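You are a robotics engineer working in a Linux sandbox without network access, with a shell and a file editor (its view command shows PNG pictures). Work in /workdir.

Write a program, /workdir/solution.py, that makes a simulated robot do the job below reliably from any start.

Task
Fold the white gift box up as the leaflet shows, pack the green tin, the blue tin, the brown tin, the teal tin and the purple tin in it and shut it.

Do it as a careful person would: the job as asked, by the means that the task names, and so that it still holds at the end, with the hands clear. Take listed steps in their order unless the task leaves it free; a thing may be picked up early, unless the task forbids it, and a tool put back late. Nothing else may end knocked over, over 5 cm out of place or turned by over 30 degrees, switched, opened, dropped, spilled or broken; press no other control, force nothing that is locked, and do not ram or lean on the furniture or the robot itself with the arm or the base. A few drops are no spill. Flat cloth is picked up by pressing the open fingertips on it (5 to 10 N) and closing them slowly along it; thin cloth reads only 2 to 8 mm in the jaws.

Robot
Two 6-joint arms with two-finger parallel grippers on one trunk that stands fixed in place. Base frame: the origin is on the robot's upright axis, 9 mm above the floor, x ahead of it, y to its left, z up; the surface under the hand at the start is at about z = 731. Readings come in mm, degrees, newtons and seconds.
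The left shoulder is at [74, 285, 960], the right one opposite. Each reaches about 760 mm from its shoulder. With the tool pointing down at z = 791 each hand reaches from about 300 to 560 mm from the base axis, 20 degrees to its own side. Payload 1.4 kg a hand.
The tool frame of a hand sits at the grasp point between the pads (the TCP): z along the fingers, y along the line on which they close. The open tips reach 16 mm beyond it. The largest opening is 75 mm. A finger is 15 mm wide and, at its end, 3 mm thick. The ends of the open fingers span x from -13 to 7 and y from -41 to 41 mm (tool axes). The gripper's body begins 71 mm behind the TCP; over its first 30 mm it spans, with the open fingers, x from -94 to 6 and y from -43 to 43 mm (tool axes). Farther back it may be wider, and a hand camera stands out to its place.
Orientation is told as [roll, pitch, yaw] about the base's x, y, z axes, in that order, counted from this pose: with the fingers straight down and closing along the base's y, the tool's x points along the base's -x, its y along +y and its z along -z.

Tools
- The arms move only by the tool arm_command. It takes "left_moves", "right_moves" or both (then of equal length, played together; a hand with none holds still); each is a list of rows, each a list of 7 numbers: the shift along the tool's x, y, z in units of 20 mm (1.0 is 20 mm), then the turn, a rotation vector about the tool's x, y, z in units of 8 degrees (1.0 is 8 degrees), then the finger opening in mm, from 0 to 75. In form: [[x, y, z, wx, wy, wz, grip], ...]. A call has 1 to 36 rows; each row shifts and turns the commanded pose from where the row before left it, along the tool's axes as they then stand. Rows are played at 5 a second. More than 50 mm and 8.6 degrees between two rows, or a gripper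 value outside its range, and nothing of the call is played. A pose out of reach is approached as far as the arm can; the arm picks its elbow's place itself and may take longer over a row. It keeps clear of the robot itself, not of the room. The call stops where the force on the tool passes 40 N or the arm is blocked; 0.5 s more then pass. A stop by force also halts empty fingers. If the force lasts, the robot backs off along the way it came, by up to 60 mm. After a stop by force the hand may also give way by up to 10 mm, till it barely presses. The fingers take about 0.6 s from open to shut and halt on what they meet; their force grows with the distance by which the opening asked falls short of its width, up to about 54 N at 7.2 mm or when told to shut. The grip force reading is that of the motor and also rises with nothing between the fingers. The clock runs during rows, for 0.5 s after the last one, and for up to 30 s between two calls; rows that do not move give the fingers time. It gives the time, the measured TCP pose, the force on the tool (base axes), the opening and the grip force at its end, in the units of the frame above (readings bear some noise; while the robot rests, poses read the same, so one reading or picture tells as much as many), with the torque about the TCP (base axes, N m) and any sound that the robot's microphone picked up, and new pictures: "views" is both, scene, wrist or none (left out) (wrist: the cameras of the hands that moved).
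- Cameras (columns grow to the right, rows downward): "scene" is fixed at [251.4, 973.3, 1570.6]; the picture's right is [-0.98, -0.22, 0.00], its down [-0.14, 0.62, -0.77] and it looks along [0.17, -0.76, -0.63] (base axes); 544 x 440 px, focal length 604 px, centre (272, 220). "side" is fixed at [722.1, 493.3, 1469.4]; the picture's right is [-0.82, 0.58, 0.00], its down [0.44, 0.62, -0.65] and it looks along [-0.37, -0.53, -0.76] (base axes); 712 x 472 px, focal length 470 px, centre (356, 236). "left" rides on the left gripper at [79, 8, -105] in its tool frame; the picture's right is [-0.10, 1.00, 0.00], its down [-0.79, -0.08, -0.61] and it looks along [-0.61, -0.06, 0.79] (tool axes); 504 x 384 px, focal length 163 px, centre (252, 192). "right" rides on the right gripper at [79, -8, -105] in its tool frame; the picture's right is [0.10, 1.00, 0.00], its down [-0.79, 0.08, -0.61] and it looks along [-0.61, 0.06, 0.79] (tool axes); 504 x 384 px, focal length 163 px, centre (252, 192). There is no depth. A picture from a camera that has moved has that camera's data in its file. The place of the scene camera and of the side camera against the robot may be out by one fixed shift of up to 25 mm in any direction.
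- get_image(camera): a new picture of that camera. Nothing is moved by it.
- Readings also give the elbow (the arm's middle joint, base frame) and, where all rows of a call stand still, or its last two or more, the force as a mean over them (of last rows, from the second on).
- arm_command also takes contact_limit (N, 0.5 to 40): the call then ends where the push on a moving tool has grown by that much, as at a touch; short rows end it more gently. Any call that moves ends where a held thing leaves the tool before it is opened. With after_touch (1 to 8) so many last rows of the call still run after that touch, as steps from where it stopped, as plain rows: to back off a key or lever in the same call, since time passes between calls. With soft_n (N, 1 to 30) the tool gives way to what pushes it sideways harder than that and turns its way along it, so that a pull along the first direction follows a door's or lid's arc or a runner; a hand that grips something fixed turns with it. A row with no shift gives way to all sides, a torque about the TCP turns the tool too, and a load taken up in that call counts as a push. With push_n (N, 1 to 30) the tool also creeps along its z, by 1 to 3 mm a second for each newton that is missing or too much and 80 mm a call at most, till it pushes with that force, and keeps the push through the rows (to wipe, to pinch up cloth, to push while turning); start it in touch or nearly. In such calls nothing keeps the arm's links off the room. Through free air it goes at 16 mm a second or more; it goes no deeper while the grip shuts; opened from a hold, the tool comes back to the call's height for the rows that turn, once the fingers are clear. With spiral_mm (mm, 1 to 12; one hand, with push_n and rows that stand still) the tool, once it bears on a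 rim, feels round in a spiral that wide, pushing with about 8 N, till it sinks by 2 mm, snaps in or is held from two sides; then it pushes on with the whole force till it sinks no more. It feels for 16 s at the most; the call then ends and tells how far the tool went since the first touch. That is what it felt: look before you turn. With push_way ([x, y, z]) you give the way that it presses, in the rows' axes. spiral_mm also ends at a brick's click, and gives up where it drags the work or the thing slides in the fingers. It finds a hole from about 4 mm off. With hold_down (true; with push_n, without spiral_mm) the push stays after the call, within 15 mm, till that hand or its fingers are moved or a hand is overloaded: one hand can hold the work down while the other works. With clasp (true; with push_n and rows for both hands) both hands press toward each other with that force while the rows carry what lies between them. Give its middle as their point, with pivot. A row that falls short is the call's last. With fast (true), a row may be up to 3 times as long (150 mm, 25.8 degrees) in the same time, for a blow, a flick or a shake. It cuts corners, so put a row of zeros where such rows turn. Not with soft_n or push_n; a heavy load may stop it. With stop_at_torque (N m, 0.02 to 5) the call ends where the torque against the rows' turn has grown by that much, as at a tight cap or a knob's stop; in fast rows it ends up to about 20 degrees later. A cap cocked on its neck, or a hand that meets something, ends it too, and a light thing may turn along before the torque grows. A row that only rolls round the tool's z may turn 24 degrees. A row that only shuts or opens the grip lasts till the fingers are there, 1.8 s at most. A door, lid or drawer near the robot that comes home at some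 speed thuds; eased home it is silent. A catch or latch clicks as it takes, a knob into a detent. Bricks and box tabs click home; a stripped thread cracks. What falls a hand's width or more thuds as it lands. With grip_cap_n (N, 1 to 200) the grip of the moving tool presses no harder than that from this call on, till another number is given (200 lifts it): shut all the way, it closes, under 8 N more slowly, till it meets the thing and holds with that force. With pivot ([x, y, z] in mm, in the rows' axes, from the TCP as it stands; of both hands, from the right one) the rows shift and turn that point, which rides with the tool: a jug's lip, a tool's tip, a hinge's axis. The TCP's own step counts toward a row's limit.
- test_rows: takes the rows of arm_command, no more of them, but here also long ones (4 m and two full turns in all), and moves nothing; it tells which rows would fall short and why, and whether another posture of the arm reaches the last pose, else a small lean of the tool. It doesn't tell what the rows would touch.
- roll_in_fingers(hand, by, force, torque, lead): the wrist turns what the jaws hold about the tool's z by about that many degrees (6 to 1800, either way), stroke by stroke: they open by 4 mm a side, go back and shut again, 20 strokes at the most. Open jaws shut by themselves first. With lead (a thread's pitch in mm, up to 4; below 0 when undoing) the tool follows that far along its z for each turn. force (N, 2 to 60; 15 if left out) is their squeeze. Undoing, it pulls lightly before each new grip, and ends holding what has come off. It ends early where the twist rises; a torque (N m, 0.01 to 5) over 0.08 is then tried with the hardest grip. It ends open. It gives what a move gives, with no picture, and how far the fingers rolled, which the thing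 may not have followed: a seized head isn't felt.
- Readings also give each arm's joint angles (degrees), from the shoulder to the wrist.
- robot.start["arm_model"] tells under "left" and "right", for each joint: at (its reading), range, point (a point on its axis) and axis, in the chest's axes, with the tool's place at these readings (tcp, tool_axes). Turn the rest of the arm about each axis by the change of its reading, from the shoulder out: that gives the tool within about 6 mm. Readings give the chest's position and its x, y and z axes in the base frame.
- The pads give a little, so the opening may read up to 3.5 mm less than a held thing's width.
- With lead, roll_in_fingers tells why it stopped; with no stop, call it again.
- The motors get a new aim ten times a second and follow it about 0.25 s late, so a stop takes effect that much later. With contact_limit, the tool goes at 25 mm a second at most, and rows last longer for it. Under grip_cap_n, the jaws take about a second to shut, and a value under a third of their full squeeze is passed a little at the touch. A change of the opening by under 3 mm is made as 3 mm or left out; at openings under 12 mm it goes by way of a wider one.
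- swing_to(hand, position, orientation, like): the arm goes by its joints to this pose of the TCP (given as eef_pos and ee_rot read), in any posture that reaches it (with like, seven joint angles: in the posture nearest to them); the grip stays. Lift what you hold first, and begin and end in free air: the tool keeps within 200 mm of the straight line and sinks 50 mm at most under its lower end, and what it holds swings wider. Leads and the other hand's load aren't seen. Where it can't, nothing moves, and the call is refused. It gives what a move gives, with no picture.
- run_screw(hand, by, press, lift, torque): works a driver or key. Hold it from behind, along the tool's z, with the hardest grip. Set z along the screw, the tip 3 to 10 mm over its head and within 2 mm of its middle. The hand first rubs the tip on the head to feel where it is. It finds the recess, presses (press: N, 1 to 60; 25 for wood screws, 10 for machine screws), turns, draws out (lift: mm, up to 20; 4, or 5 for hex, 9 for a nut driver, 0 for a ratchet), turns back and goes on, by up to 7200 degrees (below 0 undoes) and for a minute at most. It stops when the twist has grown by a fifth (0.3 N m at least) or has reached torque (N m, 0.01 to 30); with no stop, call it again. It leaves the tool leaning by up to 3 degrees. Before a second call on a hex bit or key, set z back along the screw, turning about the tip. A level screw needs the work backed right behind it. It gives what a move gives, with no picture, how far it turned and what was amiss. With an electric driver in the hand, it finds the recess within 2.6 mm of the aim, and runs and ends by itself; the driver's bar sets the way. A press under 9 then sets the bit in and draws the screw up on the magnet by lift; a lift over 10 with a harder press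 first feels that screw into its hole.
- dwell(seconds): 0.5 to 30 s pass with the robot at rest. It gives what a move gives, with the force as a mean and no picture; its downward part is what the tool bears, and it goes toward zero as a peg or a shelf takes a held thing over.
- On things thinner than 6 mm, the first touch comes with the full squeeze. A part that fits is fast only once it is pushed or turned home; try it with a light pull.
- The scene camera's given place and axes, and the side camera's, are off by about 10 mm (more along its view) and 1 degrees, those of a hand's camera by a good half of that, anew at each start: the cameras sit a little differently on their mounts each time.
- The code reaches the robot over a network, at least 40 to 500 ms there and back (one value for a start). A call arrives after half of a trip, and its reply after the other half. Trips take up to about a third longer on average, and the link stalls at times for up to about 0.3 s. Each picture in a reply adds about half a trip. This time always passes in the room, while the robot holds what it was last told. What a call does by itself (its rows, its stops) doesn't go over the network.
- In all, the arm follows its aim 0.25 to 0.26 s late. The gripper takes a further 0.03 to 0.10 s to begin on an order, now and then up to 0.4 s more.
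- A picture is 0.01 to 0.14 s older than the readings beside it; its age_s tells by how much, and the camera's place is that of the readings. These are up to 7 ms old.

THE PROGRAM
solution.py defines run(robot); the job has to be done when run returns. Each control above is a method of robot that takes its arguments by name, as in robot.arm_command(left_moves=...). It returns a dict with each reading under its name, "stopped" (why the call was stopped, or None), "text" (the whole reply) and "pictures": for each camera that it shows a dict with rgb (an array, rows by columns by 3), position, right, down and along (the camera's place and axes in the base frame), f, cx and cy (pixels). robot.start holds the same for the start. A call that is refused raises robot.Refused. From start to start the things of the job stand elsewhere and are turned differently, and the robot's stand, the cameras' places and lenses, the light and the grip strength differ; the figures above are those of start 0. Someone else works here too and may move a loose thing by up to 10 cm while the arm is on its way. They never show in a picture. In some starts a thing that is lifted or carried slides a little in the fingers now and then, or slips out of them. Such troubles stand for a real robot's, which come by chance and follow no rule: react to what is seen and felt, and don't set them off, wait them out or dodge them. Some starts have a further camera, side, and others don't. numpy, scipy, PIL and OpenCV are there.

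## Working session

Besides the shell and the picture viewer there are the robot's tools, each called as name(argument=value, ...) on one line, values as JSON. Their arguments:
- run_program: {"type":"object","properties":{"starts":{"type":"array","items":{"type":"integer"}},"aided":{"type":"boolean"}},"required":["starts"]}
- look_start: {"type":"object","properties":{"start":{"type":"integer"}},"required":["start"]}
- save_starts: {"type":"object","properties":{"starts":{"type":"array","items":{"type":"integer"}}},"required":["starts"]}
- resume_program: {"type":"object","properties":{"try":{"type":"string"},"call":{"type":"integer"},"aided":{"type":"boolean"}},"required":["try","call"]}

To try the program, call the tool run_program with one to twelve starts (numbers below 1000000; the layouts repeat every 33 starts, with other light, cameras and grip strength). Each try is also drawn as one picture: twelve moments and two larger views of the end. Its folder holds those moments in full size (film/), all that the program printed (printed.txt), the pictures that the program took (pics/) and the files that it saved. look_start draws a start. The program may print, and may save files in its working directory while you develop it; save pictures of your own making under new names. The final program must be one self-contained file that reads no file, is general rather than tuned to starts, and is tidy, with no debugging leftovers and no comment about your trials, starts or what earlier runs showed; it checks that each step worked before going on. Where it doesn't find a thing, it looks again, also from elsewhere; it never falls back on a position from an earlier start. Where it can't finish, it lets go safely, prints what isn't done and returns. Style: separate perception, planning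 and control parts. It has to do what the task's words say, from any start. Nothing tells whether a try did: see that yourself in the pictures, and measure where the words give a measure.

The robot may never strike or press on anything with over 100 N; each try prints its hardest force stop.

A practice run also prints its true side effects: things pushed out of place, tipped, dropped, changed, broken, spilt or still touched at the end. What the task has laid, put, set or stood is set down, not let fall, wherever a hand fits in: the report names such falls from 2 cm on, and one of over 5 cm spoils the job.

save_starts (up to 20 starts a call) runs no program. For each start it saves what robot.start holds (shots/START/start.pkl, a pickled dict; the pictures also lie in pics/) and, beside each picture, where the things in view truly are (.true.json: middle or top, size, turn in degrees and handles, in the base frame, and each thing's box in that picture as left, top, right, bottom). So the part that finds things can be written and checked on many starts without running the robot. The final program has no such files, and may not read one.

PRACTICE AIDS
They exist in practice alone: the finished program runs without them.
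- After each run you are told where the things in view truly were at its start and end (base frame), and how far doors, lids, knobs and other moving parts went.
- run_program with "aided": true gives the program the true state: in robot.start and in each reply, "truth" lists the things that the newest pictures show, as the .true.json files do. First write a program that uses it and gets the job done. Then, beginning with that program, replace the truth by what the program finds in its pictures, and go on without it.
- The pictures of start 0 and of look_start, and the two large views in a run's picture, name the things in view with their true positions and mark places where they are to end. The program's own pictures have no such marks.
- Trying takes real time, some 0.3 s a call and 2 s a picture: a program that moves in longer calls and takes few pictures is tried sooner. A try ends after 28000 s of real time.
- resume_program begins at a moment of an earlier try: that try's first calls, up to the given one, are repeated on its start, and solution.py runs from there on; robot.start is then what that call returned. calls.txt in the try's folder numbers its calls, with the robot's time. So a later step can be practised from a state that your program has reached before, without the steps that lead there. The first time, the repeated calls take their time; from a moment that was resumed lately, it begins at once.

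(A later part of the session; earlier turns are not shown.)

run_program(starts=[136,142,144,145,154,155,156,158,161,162], aided=true)

```text
start 136: the program ran to its end; ended at 1723 s after 997 calls; force stops 0; side effects: none; picture: runs/108_start136/film.png
truly, at the start (base frame, mm): white gift box middle [376.0, 1.0, 733.0], turned 25.0 degrees; tin middle [236.0, -230.0, 744.0], turned -25.0 degrees; white gift box inside top [375.0, 3.0, 734.0], turned 25.0 degrees; tin middle [363.0, -233.0, 744.0], turned 151.0 degrees; tin middle [501.0, -232.0, 744.0], turned -25.0 degrees; tin middle [664.0, -98.0, 744.0], turned -91.0 degrees; tin middle [592.0, -115.0, 744.0], turned -100.0 degrees; white gift box back wall middle [325.0, 108.0, 733.0], turned to -0.0 degrees (shut 90.0, open 0.0); white gift box left front ear middle [325.0, -156.0, 733.0], turned to 0.0 degrees (shut 90.0, open 0.0); white gift box left back ear middle [223.0, 59.0, 733.0], turned to 0.0 degrees (shut 90.0, open 0.0); white gift box left side middle [273.0, -47.0, 733.0], turned to 0.0 degrees (shut 90.0, open 0.0); white gift box right back ear middle [427.0, 156.0, 733.0], turned to 0.0 degrees (shut 90.0, open 0.0); white gift box inner wall middle [447.0, -150.0, 733.0], turned to 0.0 degrees (shut 90.0, open 0.0); white gift box wall top middle [437.0, -128.0, 733.0], turned to 0.0 degrees (shut 90.0, open 0.0); white gift box lid middle [276.0, 210.0, 733.0], turned to 0.0 degrees (shut 90.0, open 0.0); white gift box front wall middle [426.0, -105.0, 733.0], turned to -0.0 degrees (shut 90.0, open 0.0)
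truly, at the end (base frame, mm): driftwood stick middle [307.0, -381.0, 740.0], turned -96.0 degrees; driftwood stick middle [366.0, -399.0, 740.0], turned -95.0 degrees; driftwood stick middle [427.0, -377.0, 740.0], turned -91.0 degrees; driftwood stick middle [485.0, -415.0, 740.0], turned -99.0 degrees; stone tree base middle [422.0, -582.0, 861.0], turned -93.0 degrees; driftwood stick middle [546.0, -398.0, 740.0], turned -92.0 degrees; white gift box back wall middle [384.0, 131.0, 755.0], turned to 88.4 degrees (shut 90.0, open 0.0); white gift box wall top middle [398.0, -59.0, 776.0], turned to 84.8 degrees (shut 90.0, open 0.0); white gift box left lid wing middle [305.0, 32.0, 756.0], turned to 93.3 degrees (shut 90.0, open 0.0); white gift box left side middle [299.0, 28.0, 755.0], turned to 89.4 degrees (shut 90.0, open 0.0); white gift box lid middle [390.0, 40.0, 773.0], turned to 93.7 degrees (shut 90.0, open 0.0); white gift box front wall middle [398.0, -62.0, 755.0], turned to 89.3 degrees (shut 90.0, open 0.0); white gift box inner wall middle [398.0, -55.0, 756.0], turned to 94.2 degrees (shut 90.0, open 0.0); new spool middle [430.0, 609.0, 751.0], turned 177.0 degrees; white gift box right lid wing middle [476.0, 44.0, 756.0], turned to 93.3 degrees (shut 90.0, open 0.0); white gift box right side middle [482.0, 41.0, 755.0], turned to 89.4 degrees (shut 90.0, open 0.0)
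truly, parts that move: white gift box back wall turns from 90 (shut) to 0 (open) degrees: -0 at the start, -0.6 to 90.6 on the way, 88.4 at the end; white gift box left front ear turns from 90 (shut) to 0 (open) degrees: 0 at the start, -10.3 to 137.2 on the way, 89.5 at the end; white gift box left back ear turns from 90 (shut) to 0 (open) degrees: 0 at the start, -10.3 to 135.3 on the way, 89.4 at the end; white gift box left side turns from 90 (shut) to 0 (open) degrees: 0 at the start, 0 to 139.3 on the way, 89.4 at the end; white gift box right back ear turns from 90 (shut) to 0 (open) degrees: 0 at the start, -7.5 to 135 on the way, 89.4 at the end; white gift box inner wall turns from 90 (shut) to 0 (open) degrees: 0 at the start, 0 to 107.6 on the way, 94.2 at the end; white gift box wall top turns from 90 (shut) to 0 (open) degrees: 0 at the start, 0 to 122.5 on the way, 84.8 at the end; white gift box lid turns from 90 (shut) to 0 (open) degrees: 0 at the start, -0.2 to 93.7 on the way, 93.7 at the end
                                                                                                                                                                                                                                                                                                                                                                                                                                                                                                                                                                                                                                                                                                                                                                                                                                                                                                                                                                                                                                                                                                                                                                                                                                                                                                                                                                                                                           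                                                                                                                                                                                                                                                                                                                                                                                                                                                                                                                                                                                                                                                                                                                                                                                                                                                                                                                                                                                                                                                                                                                                                                       .

start 142: the program ran to its end; ended at 1805 s after 1067 calls; force stops 0; side effects: none; picture: runs/108_start142/film.png
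truly, at the start (base frame, mm): white gift box middle [461.0, 123.0, 732.0], turned 27.0 degrees; tin middle [315.0, -189.0, 743.0], turned 72.0 degrees; white gift box inside top [460.0, 124.0, 733.0], turned 27.0 degrees; tin middle [347.0, -70.0, 743.0], turned 105.0 degrees; tin middle [550.0, -112.0, 743.0], turned -8.0 degrees; tin middle [627.0, -91.0, 743.0], turned -99.0 degrees; tin middle [710.0, -118.0, 743.0], turned 30.0 degrees; white gift box left side middle [361.0, 71.0, 732.0], turned to 0.0 degrees (shut 90.0, open 0.0); white gift box left back ear middle [307.0, 175.0, 732.0], turned to 0.0 degrees (shut 90.0, open 0.0); driftwood stick middle [385.0, -311.0, 739.0], turned -91.0 degrees; white gift box back wall middle [407.0, 228.0, 732.0], turned to -0.0 degrees (shut 90.0, open 0.0); white gift box left front ear middle [416.0, -36.0, 732.0], turned to -0.0 degrees (shut 90.0, open 0.0); driftwood stick middle [445.0, -324.0, 739.0], turned -90.0 degrees; driftwood stick middle [504.0, -297.0, 739.0], turned -86.0 degrees; white gift box left lid wing middle [261.0, 283.0, 732.0], turned to 0.0 degrees (shut 90.0, open 0.0); white gift box front wall middle [515.0, 18.0, 732.0], turned to -0.0 degrees (shut 90.0, open 0.0)
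truly, at the end (base frame, mm): driftwood stick middle [385.0, -311.0, 739.0], turned -91.0 degrees; driftwood stick middle [445.0, -324.0, 739.0], turned -90.0 degrees; driftwood stick middle [504.0, -297.0, 739.0], turned -86.0 degrees; stone tree base middle [516.0, -501.0, 860.0], turned -88.0 degrees; driftwood stick middle [565.0, -330.0, 739.0], turned -94.0 degrees; leaflet middle [716.0, 298.0, 863.0], turned -84.0 degrees; white gift box back wall middle [416.0, 113.0, 753.0], turned to 87.9 degrees (shut 90.0, open 0.0); new spool middle [426.0, 686.0, 750.0], turned -178.0 degrees; white gift box wall top middle [414.0, -78.0, 775.0], turned to 83.6 degrees (shut 90.0, open 0.0); drag knob middle [326.0, 683.0, 740.0], turned -88.0 degrees; white gift box front wall middle [414.0, -81.0, 753.0], turned to 89.4 degrees (shut 90.0, open 0.0); driftwood stick middle [625.0, -307.0, 739.0], turned -87.0 degrees; white gift box inner wall middle [415.0, -74.0, 754.0], turned to 95.3 degrees (shut 90.0, open 0.0); corroded spool middle [556.0, 691.0, 750.0], turned -178.0 degrees; white gift box lid middle [416.0, 22.0, 771.0], turned to 94.2 degrees (shut 90.0, open 0.0); driftwood stick middle [571.0, -654.0, 739.0], turned -83.0 degrees
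truly, parts that move: white gift box left side turns from 90 (shut) to 0 (open) degrees: 0 at the start, 0 to 136.7 on the way, 89.5 at the end; white gift box left back ear turns from 90 (shut) to 0 (open) degrees: 0 at the start, -1.4 to 140.1 on the way, 89.4 at the end; white gift box back wall turns from 90 (shut) to 0 (open) degrees: -0 at the start, -0 to 90.6 on the way, 87.9 at the end; white gift box left front ear turns from 90 (shut) to 0 (open) degrees: -0 at the start, -4.9 to 143.8 on the way, 89.5 at the end; white gift box left lid wing turns from 90 (shut) to 0 (open) degrees: 0 at the start, 0 to 155.3 on the way, 91.9 at the end; white gift box front wall turns from 90 (shut) to 0 (open) degrees: -0 at the start, -0.3 to 90.7 on the way, 89.4 at the end; white gift box lid turns from 90 (shut) to 0 (open) degrees: 0 at the start, -1.7 to 94.2 on the way, 94.2 at the end; white gift box right lid wing turns from 90 (shut) to 0 (open) degrees: 0 at the start, 0 to 155.4 on the way, 92 at the end
                                                                                                                                                                                                                                                                                                                                                                                                                                                                                                                                                                                                                                                                                                                                                                                                                                                                                                                                                                                                                                                                                                                                                                                                                                                                                                                                                                                                                         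                                                                                                                                                                                                                                                                                                                                                                                                                                                                                                                                                                                                                                                                                                                                                                                                                                                                                                                                                                                                                                                                                                                                                                         .

start 144: the program ran to its end; ended at 1528 s after 756 calls; force stops 0; side effects: none; picture: runs/108_start144/film.png
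truly, at the start (base frame, mm): white gift box middle [357.0, 147.0, 749.0], turned -24.0 degrees; tin middle [239.0, -73.0, 761.0], turned -10.0 degrees; white gift box inside top [358.0, 149.0, 751.0], turned -24.0 degrees; tin middle [594.0, -212.0, 761.0], turned -2.0 degrees; tin middle [507.0, -73.0, 761.0], turned -31.0 degrees; tin middle [447.0, -189.0, 761.0], turned -25.0 degrees; tin middle [602.0, -115.0, 761.0], turned -107.0 degrees; white gift box front wall middle [308.0, 39.0, 749.0], turned to -0.0 degrees (shut 90.0, open 0.0); white gift box wall top middle [298.0, 17.0, 749.0], turned to 0.0 degrees (shut 90.0, open 0.0); white gift box inner wall middle [288.0, -6.0, 749.0], turned to 0.0 degrees (shut 90.0, open 0.0); white gift box left front ear middle [205.0, 84.0, 749.0], turned to 0.0 degrees (shut 90.0, open 0.0); white gift box left side middle [254.0, 194.0, 749.0], turned to 0.0 degrees (shut 90.0, open 0.0); white gift box right front ear middle [410.0, -9.0, 749.0], turned to 0.0 degrees (shut 90.0, open 0.0); white gift box right side middle [460.0, 100.0, 749.0], turned to 0.0 degrees (shut 90.0, open 0.0); stone tree base middle [349.0, -542.0, 877.0], turned -99.0 degrees; white gift box back wall middle [406.0, 255.0, 749.0], turned to -0.0 degrees (shut 90.0, open 0.0)
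truly, at the end (base frame, mm): white gift box middle [370.0, 114.0, 749.0], turned 9.0 degrees; tin middle [239.0, -73.0, 761.0], turned -10.0 degrees; white gift box inside top [369.0, 116.0, 751.0], turned 9.0 degrees; tin middle [594.0, -212.0, 761.0], turned -2.0 degrees; tin middle [512.0, -74.0, 761.0], turned -31.0 degrees; tin middle [447.0, -189.0, 761.0], turned -25.0 degrees; tin middle [602.0, -115.0, 761.0], turned -107.0 degrees; driftwood stick middle [313.0, -354.0, 756.0], turned -101.0 degrees; driftwood stick middle [377.0, -339.0, 756.0], turned -97.0 degrees; driftwood stick middle [257.0, -330.0, 756.0], turned -102.0 degrees; driftwood stick middle [430.0, -383.0, 756.0], turned -105.0 degrees; white gift box right lid wing middle [437.0, 361.0, 749.0], turned to 1.1 degrees (shut 90.0, open 0.0); white gift box lid flap middle [319.0, 450.0, 749.0], turned to 0.0 degrees (shut 90.0, open 0.0); white gift box lid middle [335.0, 343.0, 749.0], turned to 0.0 degrees (shut 90.0, open 0.0); stone tree base middle [349.0, -542.0, 877.0], turned -99.0 degrees; driftwood stick middle [493.0, -372.0, 756.0], turned -98.0 degrees
truly, parts that move: white gift box front wall turns from 90 (shut) to 0 (open) degrees: -0 at the start, -0 to 4.9 on the way, 4.3 at the end; white gift box wall top turns from 90 (shut) to 0 (open) degrees: 0 at the start, -0.1 to 53.1 on the way, 53.1 at the end; white gift box inner wall turns from 90 (shut) to 0 (open) degrees: 0 at the start, -0.4 to 1.1 on the way, 0.2 at the end; white gift box left front ear turns from 90 (shut) to 0 (open) degrees: 0 at the start, -7.7 to 137.7 on the way, 81.2 at the end; white gift box left side turns from 90 (shut) to 0 (open) degrees: 0 at the start, 0 to 138.1 on the way, 82.1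 at the end; white gift box right front ear turns from 90 (shut) to 0 (open) degrees: 0 at the start, -1.4 to 121.4 on the way, 71.2 at the end; white gift box right side turns from 90 (shut) to 0 (open) degrees: 0 at the start, 0 to 136 on the way, 81.2 at the end; white gift box back wall turns from 90 (shut) to 0 (open) degrees: -0 at the start, -0.2 to 13.3 on the way, -0 at the end
                                                                                                                                                                                                                                                                                                                                                                                                                                                                                                                                                                                                                                                                                                                                                                                                                                                                                                                                                                                                                                                                                                                                                                                                                                                                                                                                                                                                                                                                                                                                                                                                                                                                                                                                                                                                                                                                                                                                                                                                                                                                                          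                                                                                                                                                                                                                                                                                                                                                                                                                                                                                                        .

start 145: the program ran to its end; ended at 1640 s after 907 calls; force stops 0; side effects: none; picture: runs/108_start145/film.png
truly, at the start (base frame, mm): white gift box middle [396.0, 85.0, 734.0], turned 10.0 degrees; tin middle [497.0, -228.0, 745.0], turned 92.0 degrees; white gift box inside top [396.0, 87.0, 735.0], turned 10.0 degrees; tin middle [368.0, -167.0, 745.0], turned 95.0 degrees; tin middle [617.0, -100.0, 745.0], turned 101.0 degrees; tin middle [593.0, -221.0, 745.0], turned 12.0 degrees; tin middle [479.0, -140.0, 745.0], turned -96.0 degrees; white gift box left side middle [285.0, 66.0, 734.0], turned to 0.0 degrees (shut 90.0, open 0.0); white gift box left back ear middle [265.0, 182.0, 734.0], turned to 0.0 degrees (shut 90.0, open 0.0); white gift box back wall middle [376.0, 202.0, 734.0], turned to -0.0 degrees (shut 90.0, open 0.0); white gift box left front ear middle [305.0, -52.0, 734.0], turned to 0.0 degrees (shut 90.0, open 0.0); driftwood stick middle [253.0, -344.0, 741.0], turned -105.0 degrees; white gift box front wall middle [416.0, -31.0, 734.0], turned to -0.0 degrees (shut 90.0, open 0.0); driftwood stick middle [309.0, -372.0, 741.0], turned -104.0 degrees; driftwood stick middle [373.0, -360.0, 741.0], turned -100.0 degrees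; white gift box wall top middle [421.0, -56.0, 734.0], turned to 0.0 degrees (shut 90.0, open 0.0)
truly, at the end (base frame, mm): white gift box inside top [413.0, 24.0, 735.0], turned 3.0 degrees; driftwood stick middle [309.0, -372.0, 741.0], turned -104.0 degrees; driftwood stick middle [373.0, -360.0, 741.0], turned -100.0 degrees; driftwood stick middle [253.0, -344.0, 741.0], turned -105.0 degrees; driftwood stick middle [424.0, -407.0, 741.0], turned -108.0 degrees; driftwood stick middle [487.0, -401.0, 741.0], turned -101.0 degrees; stone tree base middle [334.0, -562.0, 862.0], turned -102.0 degrees; drag knob middle [442.0, 633.0, 742.0], turned -102.0 degrees; white gift box wall top middle [418.0, -71.0, 777.0], turned to 81.4 degrees (shut 90.0, open 0.0); white gift box back wall middle [408.0, 120.0, 756.0], turned to 87.2 degrees (shut 90.0, open 0.0); white gift box front wall middle [418.0, -74.0, 756.0], turned to 89.4 degrees (shut 90.0, open 0.0); leaflet middle [591.0, -618.0, 865.0], turned -102.0 degrees; white gift box inner wall middle [418.0, -67.0, 757.0], turned to 97.6 degrees (shut 90.0, open 0.0); new spool middle [539.0, 612.0, 752.0], turned 168.0 degrees; driftwood stick middle [349.0, -724.0, 741.0], turned -97.0 degrees
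truly, parts that move: white gift box left side turns from 90 (shut) to 0 (open) degrees: 0 at the start, 0 to 136.1 on the way, 89.6 at the end; white gift box left back ear turns from 90 (shut) to 0 (open) degrees: 0 at the start, -3.7 to 137.6 on the way, 89.3 at the end; white gift box back wall turns from 90 (shut) to 0 (open) degrees: -0 at the start, -0.1 to 90.6 on the way, 87.2 at the end; white gift box left front ear turns from 90 (shut) to 0 (open) degrees: 0 at the start, -3.7 to 139.2 on the way, 89.5 at the end; white gift box front wall turns from 90 (shut) to 0 (open) degrees: -0 at the start, -0 to 90.8 on the way, 89.4 at the end; white gift box wall top turns from 90 (shut) to 0 (open) degrees: 0 at the start, -0.1 to 107.8 on the way, 81.4 at the end; white gift box lid turns from 90 (shut) to 0 (open) degrees: 0 at the start, -0.1 to 94.8 on the way, 94.8 at the end; white gift box left lid wing turns from 90 (shut) to 0 (open) degrees: 0 at the start, 0 to 155 on the way, 91.8 at the end
                                                                                                                                                                                                                                                                                                                                                                                                                                                                                                                                                                                                                                                                                                                                                                                                                                                                                                                                                                                                                                                                                                                                                                                                                                                                                                                                                                                                                             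                                                                                                                                                                                                                                                                                                                                                                                                                                                                                                                                                                                                                                                                                                                                                                                                                                                                                                                                                                                                                                                                                                                                                                     .

start 154: the program ran to its end; ended at 2349 s after 1163 calls; force stops 0; side effects: none; picture: runs/108_start154/film.png
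truly, at the start (base frame, mm): white gift box middle [322.0, 139.0, 750.0], turned 1.0 degrees; tin middle [240.0, -118.0, 761.0], turned -93.0 degrees; white gift box inside top [322.0, 141.0, 751.0], turned 1.0 degrees; tin middle [351.0, -114.0, 761.0], turned -90.0 degrees; tin middle [485.0, -83.0, 761.0], turned -74.0 degrees; tin middle [601.0, -118.0, 761.0], turned 95.0 degrees; tin middle [555.0, 6.0, 761.0], turned 65.0 degrees; white gift box left front ear middle [211.0, 17.0, 750.0], turned to 0.0 degrees (shut 90.0, open 0.0); white gift box left side middle [209.0, 138.0, 750.0], turned to 0.0 degrees (shut 90.0, open 0.0); white gift box front wall middle [324.0, 21.0, 750.0], turned to -0.0 degrees (shut 90.0, open 0.0); white gift box wall top middle [324.0, -4.0, 750.0], turned to 0.0 degrees (shut 90.0, open 0.0); white gift box inner wall middle [324.0, -29.0, 750.0], turned to 0.0 degrees (shut 90.0, open 0.0); white gift box right front ear middle [437.0, 20.0, 750.0], turned to 0.0 degrees (shut 90.0, open 0.0); white gift box right side middle [436.0, 140.0, 750.0], turned to 0.0 degrees (shut 90.0, open 0.0); white gift box left back ear middle [208.0, 255.0, 750.0], turned to 0.0 degrees (shut 90.0, open 0.0); white gift box back wall middle [321.0, 257.0, 750.0], turned to -0.0 degrees (shut 90.0, open 0.0)
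truly, at the end (base frame, mm): driftwood stick middle [338.0, -321.0, 757.0], turned -88.0 degrees; driftwood stick middle [399.0, -331.0, 757.0], turned -87.0 degrees; driftwood stick middle [457.0, -300.0, 757.0], turned -83.0 degrees; stone tree base middle [480.0, -504.0, 878.0], turned -85.0 degrees; driftwood stick middle [519.0, -330.0, 757.0], turned -91.0 degrees; white gift box back wall middle [402.0, 153.0, 771.0], turned to 87.1 degrees (shut 90.0, open 0.0); driftwood stick middle [577.0, -305.0, 757.0], turned -84.0 degrees; white gift box lid middle [408.0, 63.0, 791.0], turned to 93.8 degrees (shut 90.0, open 0.0); white gift box left lid wing middle [321.0, 55.0, 774.0], turned to 91.3 degrees (shut 90.0, open 0.0); leaflet middle [661.0, 329.0, 881.0], turned -84.0 degrees; white gift box left side middle [317.0, 50.0, 771.0], turned to 89.4 degrees (shut 90.0, open 0.0); white gift box right lid wing middle [494.0, 66.0, 774.0], turned to 92.8 degrees (shut 90.0, open 0.0); white gift box wall top middle [414.0, -37.0, 793.0], turned to 82.1 degrees (shut 90.0, open 0.0); white gift box right side middle [500.0, 62.0, 771.0], turned to 89.4 degrees (shut 90.0, open 0.0); white gift box front wall middle [414.0, -41.0, 771.0], turned to 89.4 degrees (shut 90.0, open 0.0); white gift box inner wall middle [414.0, -34.0, 772.0], turned to 96.9 degrees (shut 90.0, open 0.0)
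truly, parts that move: white gift box left front ear turns from 90 (shut) to 0 (open) degrees: 0 at the start, -3.9 to 138.5 on the way, 89.5 at the end; white gift box left side turns from 90 (shut) to 0 (open) degrees: 0 at the start, 0 to 136.2 on the way, 89.4 at the end; white gift box front wall turns from 90 (shut) to 0 (open) degrees: -0 at the start, -2.4 to 90.8 on the way, 89.4 at the end; white gift box wall top turns from 90 (shut) to 0 (open) degrees: 0 at the start, -0.1 to 114.9 on the way, 82.1 at the end; white gift box inner wall turns from 90 (shut) to 0 (open) degrees: 0 at the start, -0.1 to 104.2 on the way, 96.9 at the end; white gift box right front ear turns from 90 (shut) to 0 (open) degrees: 0 at the start, -4.6 to 139.4 on the way, 89.5 at the end; white gift box right side turns from 90 (shut) to 0 (open) degrees: 0 at the start, 0 to 136.6 on the way, 89.4 at the end; white gift box left back ear turns from 90 (shut) to 0 (open) degrees: 0 at the start, -3.8 to 131.3 on the way, 89.3 at the end
                                                                                                                                                                                                                                                                                                                                                                                                                                                                                                                                                                                                                                                                                                                                                                                                                                                                                                                                                                                                                                                                                                                                                                                                                                                                                                                                                                                                              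                                                                                                                                                                                                                                                                                                                                                                                                                                                                                                                                                                                                                                                                                                                                                                                                                                                                                                                                                                                                                                                                                                                                                                                    .

start 155: the program ran to its end; ended at 1905 s after 1082 calls; force stops 0; side effects: none; picture: runs/108_start155/film.png
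truly, at the start (base frame, mm): white gift box middle [328.0, 74.0, 737.0], turned -9.0 degrees; tin middle [213.0, -191.0, 748.0], turned 5.0 degrees; white gift box inside top [328.0, 76.0, 738.0], turned -9.0 degrees; tin middle [414.0, -175.0, 748.0], turned 166.0 degrees; tin middle [335.0, -203.0, 748.0], turned 64.0 degrees; tin middle [486.0, -252.0, 748.0], turned 70.0 degrees; tin middle [506.0, -147.0, 748.0], turned -49.0 degrees; white gift box front wall middle [309.0, -43.0, 737.0], turned to -0.0 degrees (shut 90.0, open 0.0); white gift box left front ear middle [197.0, -27.0, 737.0], turned to -0.0 degrees (shut 90.0, open 0.0); white gift box wall top middle [305.0, -67.0, 737.0], turned to 0.0 degrees (shut 90.0, open 0.0); white gift box left side middle [216.0, 92.0, 737.0], turned to 0.0 degrees (shut 90.0, open 0.0); white gift box inner wall middle [302.0, -91.0, 737.0], turned to 0.0 degrees (shut 90.0, open 0.0); white gift box right front ear middle [421.0, -62.0, 737.0], turned to -0.0 degrees (shut 90.0, open 0.0); white gift box right side middle [440.0, 56.0, 737.0], turned to 0.0 degrees (shut 90.0, open 0.0); white gift box back wall middle [346.0, 191.0, 737.0], turned to -0.0 degrees (shut 90.0, open 0.0); driftwood stick middle [239.0, -362.0, 744.0], turned -102.0 degrees
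truly, at the end (base frame, mm): driftwood stick middle [296.0, -386.0, 744.0], turned -101.0 degrees; driftwood stick middle [359.0, -371.0, 744.0], turned -97.0 degrees; driftwood stick middle [239.0, -362.0, 744.0], turned -102.0 degrees; driftwood stick middle [413.0, -415.0, 744.0], turned -105.0 degrees; driftwood stick middle [475.0, -405.0, 744.0], turned -98.0 degrees; stone tree base middle [332.0, -574.0, 865.0], turned -99.0 degrees; corroded spool middle [598.0, 588.0, 755.0], turned 171.0 degrees; white gift box wall top middle [401.0, -92.0, 780.0], turned to 86.5 degrees (shut 90.0, open 0.0); leaflet middle [640.0, 158.0, 868.0], turned -96.0 degrees; white gift box back wall middle [398.0, 99.0, 758.0], turned to 87.8 degrees (shut 90.0, open 0.0); white gift box front wall middle [401.0, -95.0, 758.0], turned to 89.3 degrees (shut 90.0, open 0.0); white gift box inner wall middle [401.0, -88.0, 759.0], turned to 92.5 degrees (shut 90.0, open 0.0); leaflet middle [592.0, -616.0, 868.0], turned -99.0 degrees; driftwood stick middle [357.0, -735.0, 744.0], turned -94.0 degrees; white gift box lid middle [399.0, 8.0, 776.0], turned to 94.2 degrees (shut 90.0, open 0.0); white gift box left side middle [308.0, 0.0, 758.0], turned to 89.4 degrees (shut 90.0, open 0.0)
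truly, parts that move: white gift box front wall turns from 90 (shut) to 0 (open) degrees: -0 at the start, -0.1 to 90.9 on the way, 89.3 at the end; white gift box left front ear turns from 90 (shut) to 0 (open) degrees: -0 at the start, -11.6 to 137.7 on the way, 89.5 at the end; white gift box wall top turns from 90 (shut) to 0 (open) degrees: 0 at the start, 0 to 115.4 on the way, 86.5 at the end; white gift box left side turns from 90 (shut) to 0 (open) degrees: 0 at the start, -0.1 to 139.9 on the way, 89.4 at the end; white gift box inner wall turns from 90 (shut) to 0 (open) degrees: 0 at the start, 0 to 101.1 on the way, 92.5 at the end; white gift box right front ear turns from 90 (shut) to 0 (open) degrees: -0 at the start, -5 to 136.6 on the way, 89.5 at the end; white gift box right side turns from 90 (shut) to 0 (open) degrees: 0 at the start, 0 to 136.8 on the way, 89.4 at the end; white gift box back wall turns from 90 (shut) to 0 (open) degrees: -0 at the start, -0.5 to 90.6 on the way, 87.8 at the end
                                                                                                                                                                                                                                                                                                                                                                                                                                                                                                                                                                                                                                                                                                                                                                                                                                                                                                                                                                                                                                                                                                                                                                                                                                                                                                                                                                                                                    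                                                                                                                                                                                                                                                                                                                                                                                                                                                                                                                                                                                                                                                                                                                                                                                                                                                                                                                                                                                                                                                                                                                                                                              .

start 156: the program ran to its end; ended at 2182 s after 1282 calls; force stops 0; side effects: none; picture: runs/108_start156/film.png
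truly, at the start (base frame, mm): white gift box middle [386.0, 190.0, 740.0], turned -6.0 degrees; tin middle [285.0, -100.0, 752.0], turned 79.0 degrees; white gift box inside top [386.0, 191.0, 742.0], turned -6.0 degrees; tin middle [528.0, -27.0, 752.0], turned -115.0 degrees; tin middle [389.0, -99.0, 752.0], turned -77.0 degrees; tin middle [540.0, -121.0, 752.0], turned 11.0 degrees; tin middle [654.0, -36.0, 752.0], turned -137.0 degrees; white gift box left side middle [274.0, 201.0, 740.0], turned to 0.0 degrees (shut 90.0, open 0.0); white gift box front wall middle [374.0, 72.0, 740.0], turned to -0.0 degrees (shut 90.0, open 0.0); driftwood stick middle [304.0, -307.0, 747.0], turned -92.0 degrees; driftwood stick middle [424.0, -294.0, 747.0], turned -87.0 degrees; white gift box wall top middle [372.0, 47.0, 740.0], turned to 0.0 degrees (shut 90.0, open 0.0); driftwood stick middle [364.0, -320.0, 747.0], turned -91.0 degrees; white gift box left front ear middle [261.0, 81.0, 740.0], turned to -0.0 degrees (shut 90.0, open 0.0); white gift box right side middle [499.0, 178.0, 740.0], turned to 0.0 degrees (shut 90.0, open 0.0); white gift box back wall middle [398.0, 307.0, 740.0], turned to -0.0 degrees (shut 90.0, open 0.0)
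truly, at the end (base frame, mm): white gift box middle [410.0, -45.0, 740.0], turned -15.0 degrees; tin middle [411.0, -19.0, 755.0], turned 42.0 degrees; white gift box inside top [411.0, -43.0, 742.0], turned -15.0 degrees; tin middle [375.0, 15.0, 755.0], turned -113.0 degrees; tin middle [361.0, -61.0, 755.0], turned -114.0 degrees; tin middle [437.0, -81.0, 755.0], turned -30.0 degrees; tin middle [455.0, 3.0, 755.0], turned -180.0 degrees; driftwood stick middle [364.0, -320.0, 747.0], turned -91.0 degrees; driftwood stick middle [304.0, -307.0, 747.0], turned -92.0 degrees; driftwood stick middle [424.0, -294.0, 747.0], turned -87.0 degrees; stone tree base middle [433.0, -499.0, 868.0], turned -89.0 degrees; driftwood stick middle [484.0, -328.0, 747.0], turned -95.0 degrees; white gift box left lid wing middle [344.0, 49.0, 857.0], turned to 86.1 degrees (shut 90.0, open 0.0); white gift box wall top middle [386.0, -135.0, 783.0], turned to 92.5 degrees (shut 90.0, open 0.0); driftwood stick middle [544.0, -307.0, 747.0], turned -88.0 degrees; white gift box lid middle [433.0, 42.0, 861.0], turned to 57.0 degrees (shut 90.0, open 0.0)
truly, parts that move: white gift box left side turns from 90 (shut) to 0 (open) degrees: 0 at the start, 0 to 137.3 on the way, 89.6 at the end; white gift box front wall turns from 90 (shut) to 0 (open) degrees: -0 at the start, -0.1 to 90.7 on the way, 89.3 at the end; white gift box wall top turns from 90 (shut) to 0 (open) degrees: 0 at the start, -0.1 to 123.3 on the way, 92.5 at the end; white gift box left front ear turns from 90 (shut) to 0 (open) degrees: -0 at the start, -6 to 143.4 on the way, 89.5 at the end; white gift box right side turns from 90 (shut) to 0 (open) degrees: 0 at the start, 0 to 136.9 on the way,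 89.5 at the end; white gift box back wall turns from 90 (shut) to 0 (open) degrees: -0 at the start, -0 to 90.6 on the way, 53.8 at the end; white gift box lid turns from 90 (shut) to 0 (open) degrees: 0 at the start, -1.3 to 89.9 on the way, 57 at the end; white gift box left lid wing turns from 90 (shut) to 0 (open) degrees: 0 at the start, 0 to 154.6 on the way, 86.1 at the end
                                                                                                                                                                                                                                                                                                                                                                                                                                                                                                                                                                                                                                                                                                                                                                                                                                                                                                                                                                                                                                                                                                                                                                                                                                                                                                                                                                                                                                                                                                                                                                                                                                                                                                                                                                                                                                                                                                                                                                                                                                                                                               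                                                                                                                                                                                                                                                                                                                                                                                                                                                                                                   .

start 158: the program ran to its end; ended at 1558 s after 905 calls; force stops 0; side effects: none; picture: runs/108_start158/film.png
truly, at the start (base frame, mm): white gift box middle [373.0, 61.0, 746.0], turned 10.0 degrees; tin middle [285.0, -208.0, 758.0], turned 159.0 degrees; white gift box inside top [373.0, 63.0, 748.0], turned 10.0 degrees; tin middle [234.0, -116.0, 758.0], turned -103.0 degrees; tin middle [514.0, -149.0, 758.0], turned -46.0 degrees; tin middle [666.0, -208.0, 758.0], turned 101.0 degrees; tin middle [622.0, -65.0, 758.0], turned -108.0 degrees; white gift box inner wall middle [402.0, -104.0, 746.0], turned to 0.0 degrees (shut 90.0, open 0.0); white gift box wall top middle [398.0, -80.0, 746.0], turned to 0.0 degrees (shut 90.0, open 0.0); white gift box left front ear middle [282.0, -76.0, 746.0], turned to 0.0 degrees (shut 90.0, open 0.0); white gift box left side middle [262.0, 42.0, 746.0], turned to 0.0 degrees (shut 90.0, open 0.0); white gift box front wall middle [393.0, -55.0, 746.0], turned to -0.0 degrees (shut 90.0, open 0.0); white gift box left back ear middle [242.0, 158.0, 746.0], turned to 0.0 degrees (shut 90.0, open 0.0); driftwood stick middle [375.0, -375.0, 753.0], turned -82.0 degrees; driftwood stick middle [436.0, -379.0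, 753.0], turned -81.0 degrees; white gift box back wall middle [353.0, 178.0, 746.0], turned to -0.0 degrees (shut 90.0, open 0.0)
truly, at the end (base frame, mm): driftwood stick middle [375.0, -375.0, 753.0], turned -82.0 degrees; driftwood stick middle [436.0, -379.0, 753.0], turned -81.0 degrees; white gift box back wall middle [392.0, 123.0, 768.0], turned to 88.4 degrees (shut 90.0, open 0.0); driftwood stick middle [491.0, -343.0, 753.0], turned -77.0 degrees; new spool middle [260.0, 616.0, 765.0], turned -169.0 degrees; white gift box left lid wing middle [305.0, 30.0, 769.0], turned to 90.0 degrees (shut 90.0, open 0.0); drag knob middle [162.0, 597.0, 754.0], turned -79.0 degrees; white gift box left side middle [300.0, 27.0, 768.0], turned to 89.4 degrees (shut 90.0, open 0.0); white gift box lid middle [392.0, 32.0, 786.0], turned to 93.6 degrees (shut 90.0, open 0.0); driftwood stick middle [556.0, -366.0, 753.0], turned -85.0 degrees; white gift box wall top middle [391.0, -68.0, 790.0], turned to 86.8 degrees (shut 90.0, open 0.0); leaflet middle [626.0, 257.0, 878.0], turned -73.0 degrees; stone tree base middle [534.0, -543.0, 875.0], turned -79.0 degrees; white gift box front wall middle [391.0, -71.0, 768.0], turned to 89.3 degrees (shut 90.0, open 0.0); white gift box inner wall middle [391.0, -64.0, 769.0], turned to 92.2 degrees (shut 90.0, open 0.0); corroded spool middle [387.0, 641.0, 765.0], turned -169.0 degrees
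truly, parts that move: white gift box inner wall turns from 90 (shut) to 0 (open) degrees: 0 at the start, -0.2 to 106.6 on the way, 92.2 at the end; white gift box wall top turns from 90 (shut) to 0 (open) degrees: 0 at the start, 0 to 115.1 on the way, 86.8 at the end; white gift box left front ear turns from 90 (shut) to 0 (open) degrees: 0 at the start, -0.6 to 136.7 on the way, 89.5 at the end; white gift box left side turns from 90 (shut) to 0 (open) degrees: 0 at the start, 0 to 134.3 on the way, 89.4 at the end; white gift box front wall turns from 90 (shut) to 0 (open) degrees: -0 at the start, -0.1 to 90.8 on the way, 89.3 at the end; white gift box left back ear turns from 90 (shut) to 0 (open) degrees: 0 at the start, -1.6 to 142.2 on the way, 89.4 at the end; white gift box back wall turns from 90 (shut) to 0 (open) degrees: -0 at the start, -0 to 90.6 on the way, 88.4 at the end; white gift box lid turns from 90 (shut) to 0 (open) degrees: 0 at the start, -1.8 to 93.6 on the way, 93.6 at the end
                                                                                                                                                                                                                                                                                                                                                                                                                                                                                                                                                                                                                                                                                                                                                                                                                                                                                                                                                                                                                                                                                                                                                                                                                                                                                                                                                                                                                              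                                                                                                                                                                                                                                                                                                                                                                                                                                                                                                                                                                                                                                                                                                                                                                                                                                                                                                                                                                                                                                                                                                                                                                    .

start 161: the program ran to its end; ended at 1288 s after 575 calls; force stops 0; side effects: none; picture: runs/108_start161/film.png
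truly, at the start (base frame, mm): white gift box middle [452.0, 29.0, 737.0], turned 8.0 degrees; tin middle [433.0, -254.0, 748.0], turned 133.0 degrees; white gift box inside top [452.0, 31.0, 738.0], turned 8.0 degrees; tin middle [315.0, -244.0, 748.0], turned 53.0 degrees; tin middle [532.0, -213.0, 748.0], turned -79.0 degrees; tin middle [749.0, -161.0, 748.0], turned -82.0 degrees; tin middle [617.0, -150.0, 748.0], turned -54.0 degrees; white gift box left side middle [340.0, 14.0, 737.0], turned to 0.0 degrees (shut 90.0, open 0.0); white gift box left back ear middle [324.0, 130.0, 737.0], turned to 0.0 degrees (shut 90.0, open 0.0); white gift box left front ear middle [357.0, -106.0, 737.0], turned to -0.0 degrees (shut 90.0, open 0.0); white gift box back wall middle [436.0, 147.0, 737.0], turned to -0.0 degrees (shut 90.0, open 0.0); driftwood stick middle [397.0, -400.0, 744.0], turned -89.0 degrees; white gift box left lid wing middle [317.0, 247.0, 737.0], turned to 0.0 degrees (shut 90.0, open 0.0); white gift box inner wall middle [475.0, -137.0, 737.0], turned to 0.0 degrees (shut 90.0, open 0.0); white gift box front wall middle [469.0, -88.0, 737.0], turned to -0.0 degrees (shut 90.0, open 0.0); white gift box wall top middle [472.0, -112.0, 737.0], turned to 0.0 degrees (shut 90.0, open 0.0)
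truly, at the end (base frame, mm): white gift box middle [519.0, -166.0, 760.0], turned 31.0 degrees; tin middle [435.0, -259.0, 748.0], turned 133.0 degrees; white gift box inside top [518.0, -164.0, 761.0], turned 31.0 degrees; tin middle [315.0, -244.0, 748.0], turned 53.0 degrees; tin middle [749.0, -161.0, 748.0], turned -82.0 degrees; tin middle [617.0, -150.0, 748.0], turned -53.0 degrees; driftwood stick middle [397.0, -400.0, 744.0], turned -89.0 degrees; driftwood stick middle [457.0, -411.0, 744.0], turned -88.0 degrees; white gift box left side middle [438.0, -209.0, 781.0], turned to 88.5 degrees (shut 90.0, open 0.0); driftwood stick middle [516.0, -382.0, 744.0], turned -84.0 degrees; drag knob middle [305.0, 591.0, 745.0], turned -86.0 degrees; new spool middle [405.0, 598.0, 755.0], turned -176.0 degrees; white gift box wall top middle [561.0, -235.0, 825.0], turned to 80.8 degrees (shut 90.0, open 0.0); white gift box front wall middle [566.0, -242.0, 804.0], turned to 89.4 degrees (shut 90.0, open 0.0); white gift box inner wall middle [562.0, -236.0, 804.0], turned to 98.1 degrees (shut 90.0, open 0.0); white gift box lid flap middle [359.0, 99.0, 847.0], turned to 0.2 degrees (shut 90.0, open 0.0)
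truly, parts that move: white gift box left side turns from 90 (shut) to 0 (open) degrees: 0 at the start, 0 to 137.7 on the way, 88.5 at the end; white gift box left back ear turns from 90 (shut) to 0 (open) degrees: 0 at the start, -7 to 135.2 on the way, 82.2 at the end; white gift box left front ear turns from 90 (shut) to 0 (open) degrees: -0 at the start, -7 to 135.4 on the way, 89.5 at the end; white gift box back wall turns from 90 (shut) to 0 (open) degrees: -0 at the start, -0 to 90.6 on the way, 32.2 at the end; white gift box left lid wing turns from 90 (shut) to 0 (open) degrees: 0 at the start, 0 to 1.5 on the way, 1.3 at the end; white gift box inner wall turns from 90 (shut) to 0 (open) degrees: 0 at the start, 0 to 110.4 on the way, 98.1 at the end; white gift box front wall turns from 90 (shut) to 0 (open) degrees: -0 at the start, -0.2 to 90.7 on the way, 89.4 at the end; white gift box wall top turns from 90 (shut) to 0 (open) degrees: 0 at the start, -0.1 to 113.1 on the way, 80.8 at the end
                                                                                                                                                                                                                                                                                                                                                                                                                                                                                                                                                                                                                                                                                                                                                                                                                                                                                                                                                                                                                                                                                                                                                                                                                                                                                                                                                                                                                            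                                                                                                                                                                                                                                                                                                                                                                                                                                                                                                                                                                                                                                                                                                                                                                                                                                                                                                                                                                                                                                                                                                                                                                      .

start 162: the program ran to its end; ended at 2073 s after 1178 calls; force stops 0; side effects: none; picture: runs/108_start162/film.png
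truly, at the start (base frame, mm): white gift box middle [295.0, 111.0, 736.0], turned 26.0 degrees; tin middle [387.0, -208.0, 747.0], turned -151.0 degrees; white gift box inside top [295.0, 113.0, 737.0], turned 26.0 degrees; tin middle [289.0, -298.0, 747.0], turned -39.0 degrees; tin middle [642.0, 38.0, 747.0], turned -35.0 degrees; tin middle [536.0, -91.0, 747.0], turned 106.0 degrees; tin middle [663.0, -61.0, 747.0], turned -158.0 degrees; white gift box left side middle [194.0, 61.0, 736.0], turned to 0.0 degrees (shut 90.0, open 0.0); white gift box front wall middle [347.0, 5.0, 736.0], turned to -0.0 degrees (shut 90.0, open 0.0); white gift box left front ear middle [247.0, -47.0, 736.0], turned to 0.0 degrees (shut 90.0, open 0.0); white gift box wall top middle [358.0, -17.0, 736.0], turned to 0.0 degrees (shut 90.0, open 0.0); white gift box back wall middle [243.0, 217.0, 736.0], turned to -0.0 degrees (shut 90.0, open 0.0); white gift box left back ear middle [142.0, 167.0, 736.0], turned to 0.0 degrees (shut 90.0, open 0.0); white gift box inner wall middle [369.0, -39.0, 736.0], turned to 0.0 degrees (shut 90.0, open 0.0); white gift box right side middle [397.0, 161.0, 736.0], turned to 0.0 degrees (shut 90.0, open 0.0); white gift box right front ear middle [450.0, 53.0, 736.0], turned to -0.0 degrees (shut 90.0, open 0.0)
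truly, at the end (base frame, mm): white gift box inside top [406.0, 6.0, 737.0], turned 0.0 degrees; driftwood stick middle [382.0, -371.0, 743.0], turned -79.0 degrees; driftwood stick middle [444.0, -371.0, 743.0], turned -78.0 degrees; driftwood stick middle [496.0, -332.0, 743.0], turned -74.0 degrees; leaflet middle [586.0, 301.0, 867.0], turned -79.0 degrees; corroded spool middle [340.0, 644.0, 754.0], turned -166.0 degrees; new spool middle [214.0, 613.0, 754.0], turned -166.0 degrees; driftwood stick middle [563.0, -352.0, 743.0], turned -82.0 degrees; stone tree base middle [550.0, -530.0, 864.0], turned -76.0 degrees; white gift box wall top middle [406.0, -89.0, 779.0], turned to 85.0 degrees (shut 90.0, open 0.0); drag knob middle [117.0, 588.0, 744.0], turned -76.0 degrees; white gift box front wall middle [405.0, -92.0, 757.0], turned to 89.3 degrees (shut 90.0, open 0.0); white gift box back wall middle [406.0, 102.0, 757.0], turned to 87.2 degrees (shut 90.0, open 0.0); white gift box inner wall middle [406.0, -85.0, 758.0], turned to 94.0 degrees (shut 90.0, open 0.0); driftwood stick middle [616.0, -318.0, 743.0], turned -75.0 degrees; garage door panel middle [747.0, 467.0, 970.0], turned to -0.0 degrees (shut 0.0, open 88.0)
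truly, parts that move: white gift box left side turns from 90 (shut) to 0 (open) degrees: 0 at the start, 0 to 139.4 on the way, 89.5 at the end; white gift box front wall turns from 90 (shut) to 0 (open) degrees: -0 at the start, -0 to 90.6 on the way, 89.3 at the end; white gift box left front ear turns from 90 (shut) to 0 (open) degrees: 0 at the start, -10.7 to 140.1 on the way, 89.5 at the end; white gift box wall top turns from 90 (shut) to 0 (open) degrees: 0 at the start, 0 to 124.5 on the way, 85 at the end; white gift box back wall turns from 90 (shut) to 0 (open) degrees: -0 at the start, -0 to 90.6 on the way, 87.2 at the end; white gift box left back ear turns from 90 (shut) to 0 (open) degrees: 0 at the start, -1.4 to 134.8 on the way, 89.3 at the end; white gift box inner wall turns from 90 (shut) to 0 (open) degrees: 0 at the start, 0 to 109.8 on the way, 94 at the end; white gift box right side turns from 90 (shut) to 0 (open) degrees: 0 at the start, 0 to 136.9 on the way, 89.5 at the end
                                                                                                                                                                                                                                                                                                                                                                                                                                                                                                                                                                                                                                                                                                                                                                                                                                                                                                                                                                                                                                                                                                                                                                                                                                                                                                                                                                                                                                 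                                                                                                                                                                                                                                                                                                                                                                                                                                                                                                                                                                                                                                                                                                                                                                                                                                                                                                                                                                                                                                                                                                                                                                 .
```

```bash
cd /workdir && python3 sm.py 108 | cut -c1-1500
```

```text
== 108_start136  0#20 G[398 41 9] (s+8 s-0) | 1#69 (s+60) (s+81) | 2 3 4 5 6 7 8 9#350 (front36 rim10/1 inner0) (front53 rim31) | 10 11#487 !528 ['heard: click, click'] (s+90 s-87 fe+90 fe-80/90 front89 rim82 inner98) | 12 13#540 G[416 46 6] (lid4) (lid9) | 14 15#664 G[405 27 42] (wing+93) | 16 17#757 G[401 29 3] (flap75) | 18 19#953 (be+82/89 be-80/89 back90 lid89/94 flap77/86) END 1932s 505M cpu 249  | 
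== 108_start142  0 1#51 (s+56) (s+81) | 2 3 4 5#228 G[378 76 6] [blue] <there is nothing between the fingers> (fe+-3) G[368 116 6] (fe+83) | 6 7 8 9 10 11#490 !529 ['heard: click, click'] (s+89 s-87 fe+88 fe-81/90 front90 rim82 inner98) | 12 13 14 15#609 G[400 42 39] (fe+80/90 wing+93) | 16#673 G[423 21 52] <left hand would fall short: row 9 (row 9: the arm would meet> (back36 wing-3) <left hand would fall short: row 9 (row 9: the arm would meet> () G[443 37 32] (wing-93) | 17#806 G[401 39 1] (back26 flap70/80) | 18#864 <stopped in row 6 (right hand): the held thing left the tool;> () | 19#1027 (be+79/90 be-82/89 back88 lid91 flap73/86) END 1950s 482M cpu 283  | 
== 108_start144  0 1#51 (s+58) (s+81) | 2 3 4#150 (s-49) (s-82) | 5 6#237 G[375 121 2] (fe-80) | 7 8 9#354 G[369 100 3] (front8/3 rim38 inner-2) (rim33/47) (rim48) () x G[391 94 5] () G[359 117 16] () <the fold doesn't hold> END 1664s 431M cpu 194  | 
== 108_start145  0 1#51 (s+60) (s+82) | 2 3 4 5 6 7 8 9#324 G[426 93 8] (front54 rim31/26 inner1/13) | 10 11#431 !472 ['heard: click, click'] (s+87/80 s-90 fe+82/90 fe-90 front90 rim83 inner98) | 12 13 14 15#550 G[403 37 43] (wing+90) | 16 17#647 G[404 38 4] (fe-97/90 back29 lid17 flap78) | 18#709 <stopped in row 5 (right hand): the held thing left the tool;> <the green tin isn't where it should be> () | 19#863 (be-81/89 back92/87 lid88/95) END 1782s 508M cpu 225  | 
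== 108_start154  0#20 G[375 136 12] (s+10 s-0) | 1#91 (s+52) (s+82) | 2#155 <right hand would fall short: row 7 (row 7: the arm would mee> <right hand would fall short: row 6, 7 (row 6: joint 4 at its> (s+75 s-11/6) | 3#192 <right hand would fall short: row 6, 7 (row 6: the arm would > <right hand would fall short: row 6, 7 (row 6: joint 4 at its> (s+82) | 4#227 G[390 144 9] (s-45) (s-52) (s-81) | 5#346 (fe+7) () (fe+81) | 6 7 8#485 G[364 123 15] (be-77) | 9 10 11#619 !654 ['heard: click, click'] (s+90 s-90 fe+90 fe-91 front89 rim82 inner99) | 12 13#668 G[431 117 6] (fe-97/90 lid8) | 14 15#755 G[401 64 42] (wing+89) | 16 17#850 G[405 69 2] (flap79) | 18#906 <the purple tin isn't where it should be> <the purple tin isn't where it should be> <the purple tin isn't where it should be> <the purple tin isn't where it should be> <the purple tin isn't where it should be> () | 19#1119 (be+79/89 be-78/89 back91 lid88/94 flap78/86) END 2343s 520M cpu 313  | 
== 108_start155  0#20 G[365 59 12] (s+1 s-0) G[379 67 5] () x G[380 -35 10] [brown, purple, blue] (s+9) | 1 2 3 4 5 6 7 8 9 10 11#617 !655 ['heard: click, click'] (s+89 s-90 fe+81/90 fe-81/90 front89 rim80 inner99) | 12 13#670 G[423 38 5] (lid8) | 14 15#757 G[392 -25 36] (wing+94/156) | 16 17#844 G[403 15 3] (back30 lid17 flap73/80) | 18 19#1040 (be-79/89 back90 lid90 flap73/86) END 2126s 456M cpu 347  | 
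== 108_start156  0 1#57 (s+52) (s+82) | 2 3 4#199 (s-46) () (s-82) | 5 6 7 8 9#416 G[352 151 14] (front54 rim22/27 inner2) | 10 11#545 !582 ['heard: click, click'] (s+88 s-88 fe+82/90 fe-82/90 front91 rim81 inner98) | 12 13 14 15#660 G[394 95 36] (wing+91) | 16#722 G[384 76 25] (wing-92) | 17 18 19#967 G[434 60 1] (be+79/90 rim79/91 inner100/88 back54 lid57 flap72/26) <something is in the way> (be+79/99) G[405 36 0] <something is in the way> (be+79/107) <something is in the way> (be+79/101) G[401 15 -17] <something is in the way> (be+79/93) <something is in the way> () <something is in the way> (lid49/57) <the fold doesn't hold> END 2346s 549M cpu 306  | 
== 108_start158  0 1#57 (s+58) (s+80) | 2 3 4 5 6 7 8 9 10 11#433 !466 ['heard: click, click'] (s+89 s-87 fe+90 fe-88 front89 rim82 inner97) | 12 13#478 G[401 101 9] (lid7) | 14 15#563 G[398 39 40] (wing+95) | 16 17#656 G[399 37 -0] (fe-82/90 flap75) | 18#714 <the purple tin isn't where it should be> () | 19#863 (back90 lid92 flap74/86) END 1715s 492M cpu 221  | 
== 108_start161  0 1 2 3 4 5#205 G[409 54 8] (fe+81) | 6 7 8 9 10 11#410 !445 ['heard: click, click'] (s+89 s-87 fe+80/90 fe-81/90 front90 rim82 inner98) | 12 13 14 15#523 G[407 33 37] <the box isn't where it should be> <the box is nowhere to be seen> END 1359s 432M cpu 172  | 
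== 108_start162  !2 ['head pan, tilt: [-4.7, 62.9]'] !4 ['head pan, tilt: [-4.7, 62.9]'] !8 ['head pan, tilt: [-4.7, 62.9]'] !10 ['head pan, tilt: [-4.7, 62.9]'] !14 ['head pan, tilt: [-4.7, 62.9]'] !16 ['head pan, tilt: [-4.7, 62.9]'] | 0#20 G[367 -44 8] [green] !22 ['head pan, tilt: [-4.7, 62.9]'] !25 ['head pan, tilt: [-4.7, 62.9]'] !27 ['head pan, tilt: [-4.7, 62.9]'] !29 ['head pan, tilt: [-4.7, 62.9]'] !31 ['head pan, tilt: [-4.7, 62.9]'] !33 ['head pan, tilt: [-4.7, 62.9]'] !35 ['head pan, tilt: [-4.7, 62.9]'] !37 ['head pan, tilt: [-4.7, 62.9]'] !39 ['head pan, tilt: [-4.7, 62.9]'] !42 ['head pan, tilt: [-4.7, 62.9]'] !45 ['head pan, tilt: [-4.7, 62.9]'] !48 ['head pan, tilt: [-4.7, 62.9]'] !50 ['head pan, tilt: [-4.7, 62.9]'] !52 ['head pan, tilt: [-4.7, 62.9]'] !54 ['head pan, tilt: [-4.7, 62.9]'] !56 ['head pan, tilt: [-4.7, 62.9]'] !62 ['head pan, tilt: [-4.7, 62.9]'] !65 ['head pan, tilt: [-4.7, 62.9]'] !68 ['head pan, tilt: [-4.7, 62.9]'] !70 ['head pan, tilt: [-4.7, 62.9]'] !72 ['head pan, tilt: [-4.7, 62.9]'] !74 ['head pan, tilt: [-4.7, 62.9]'] !80 ['head pan, tilt: [-4.7, 62.9]'] !82 ['head pan, tilt: [-4.7, 62.9]'] !85 ['head pan, tilt: [-4.7, 62.9]'] !87 ['head pan, tilt: [-4.7, 62.9]'] !89 ['head pan, tilt: [-4.7, 62.9]'] !92 ['head pan, tilt: [-4.7, 62.9]'] !94 ['head pan, tilt: [-4.7, 62.9]'] !96 ['head pan, tilt: [-4.7, 62.9]'] !97 ['head pan, tilt: [-4.7, 62.9]'] !99 ['head pan, tilt: [-4.7, 62.9]'] !101 ['head pan, tilt: [-4.7, 62.9]'] !103 ['head pa
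```

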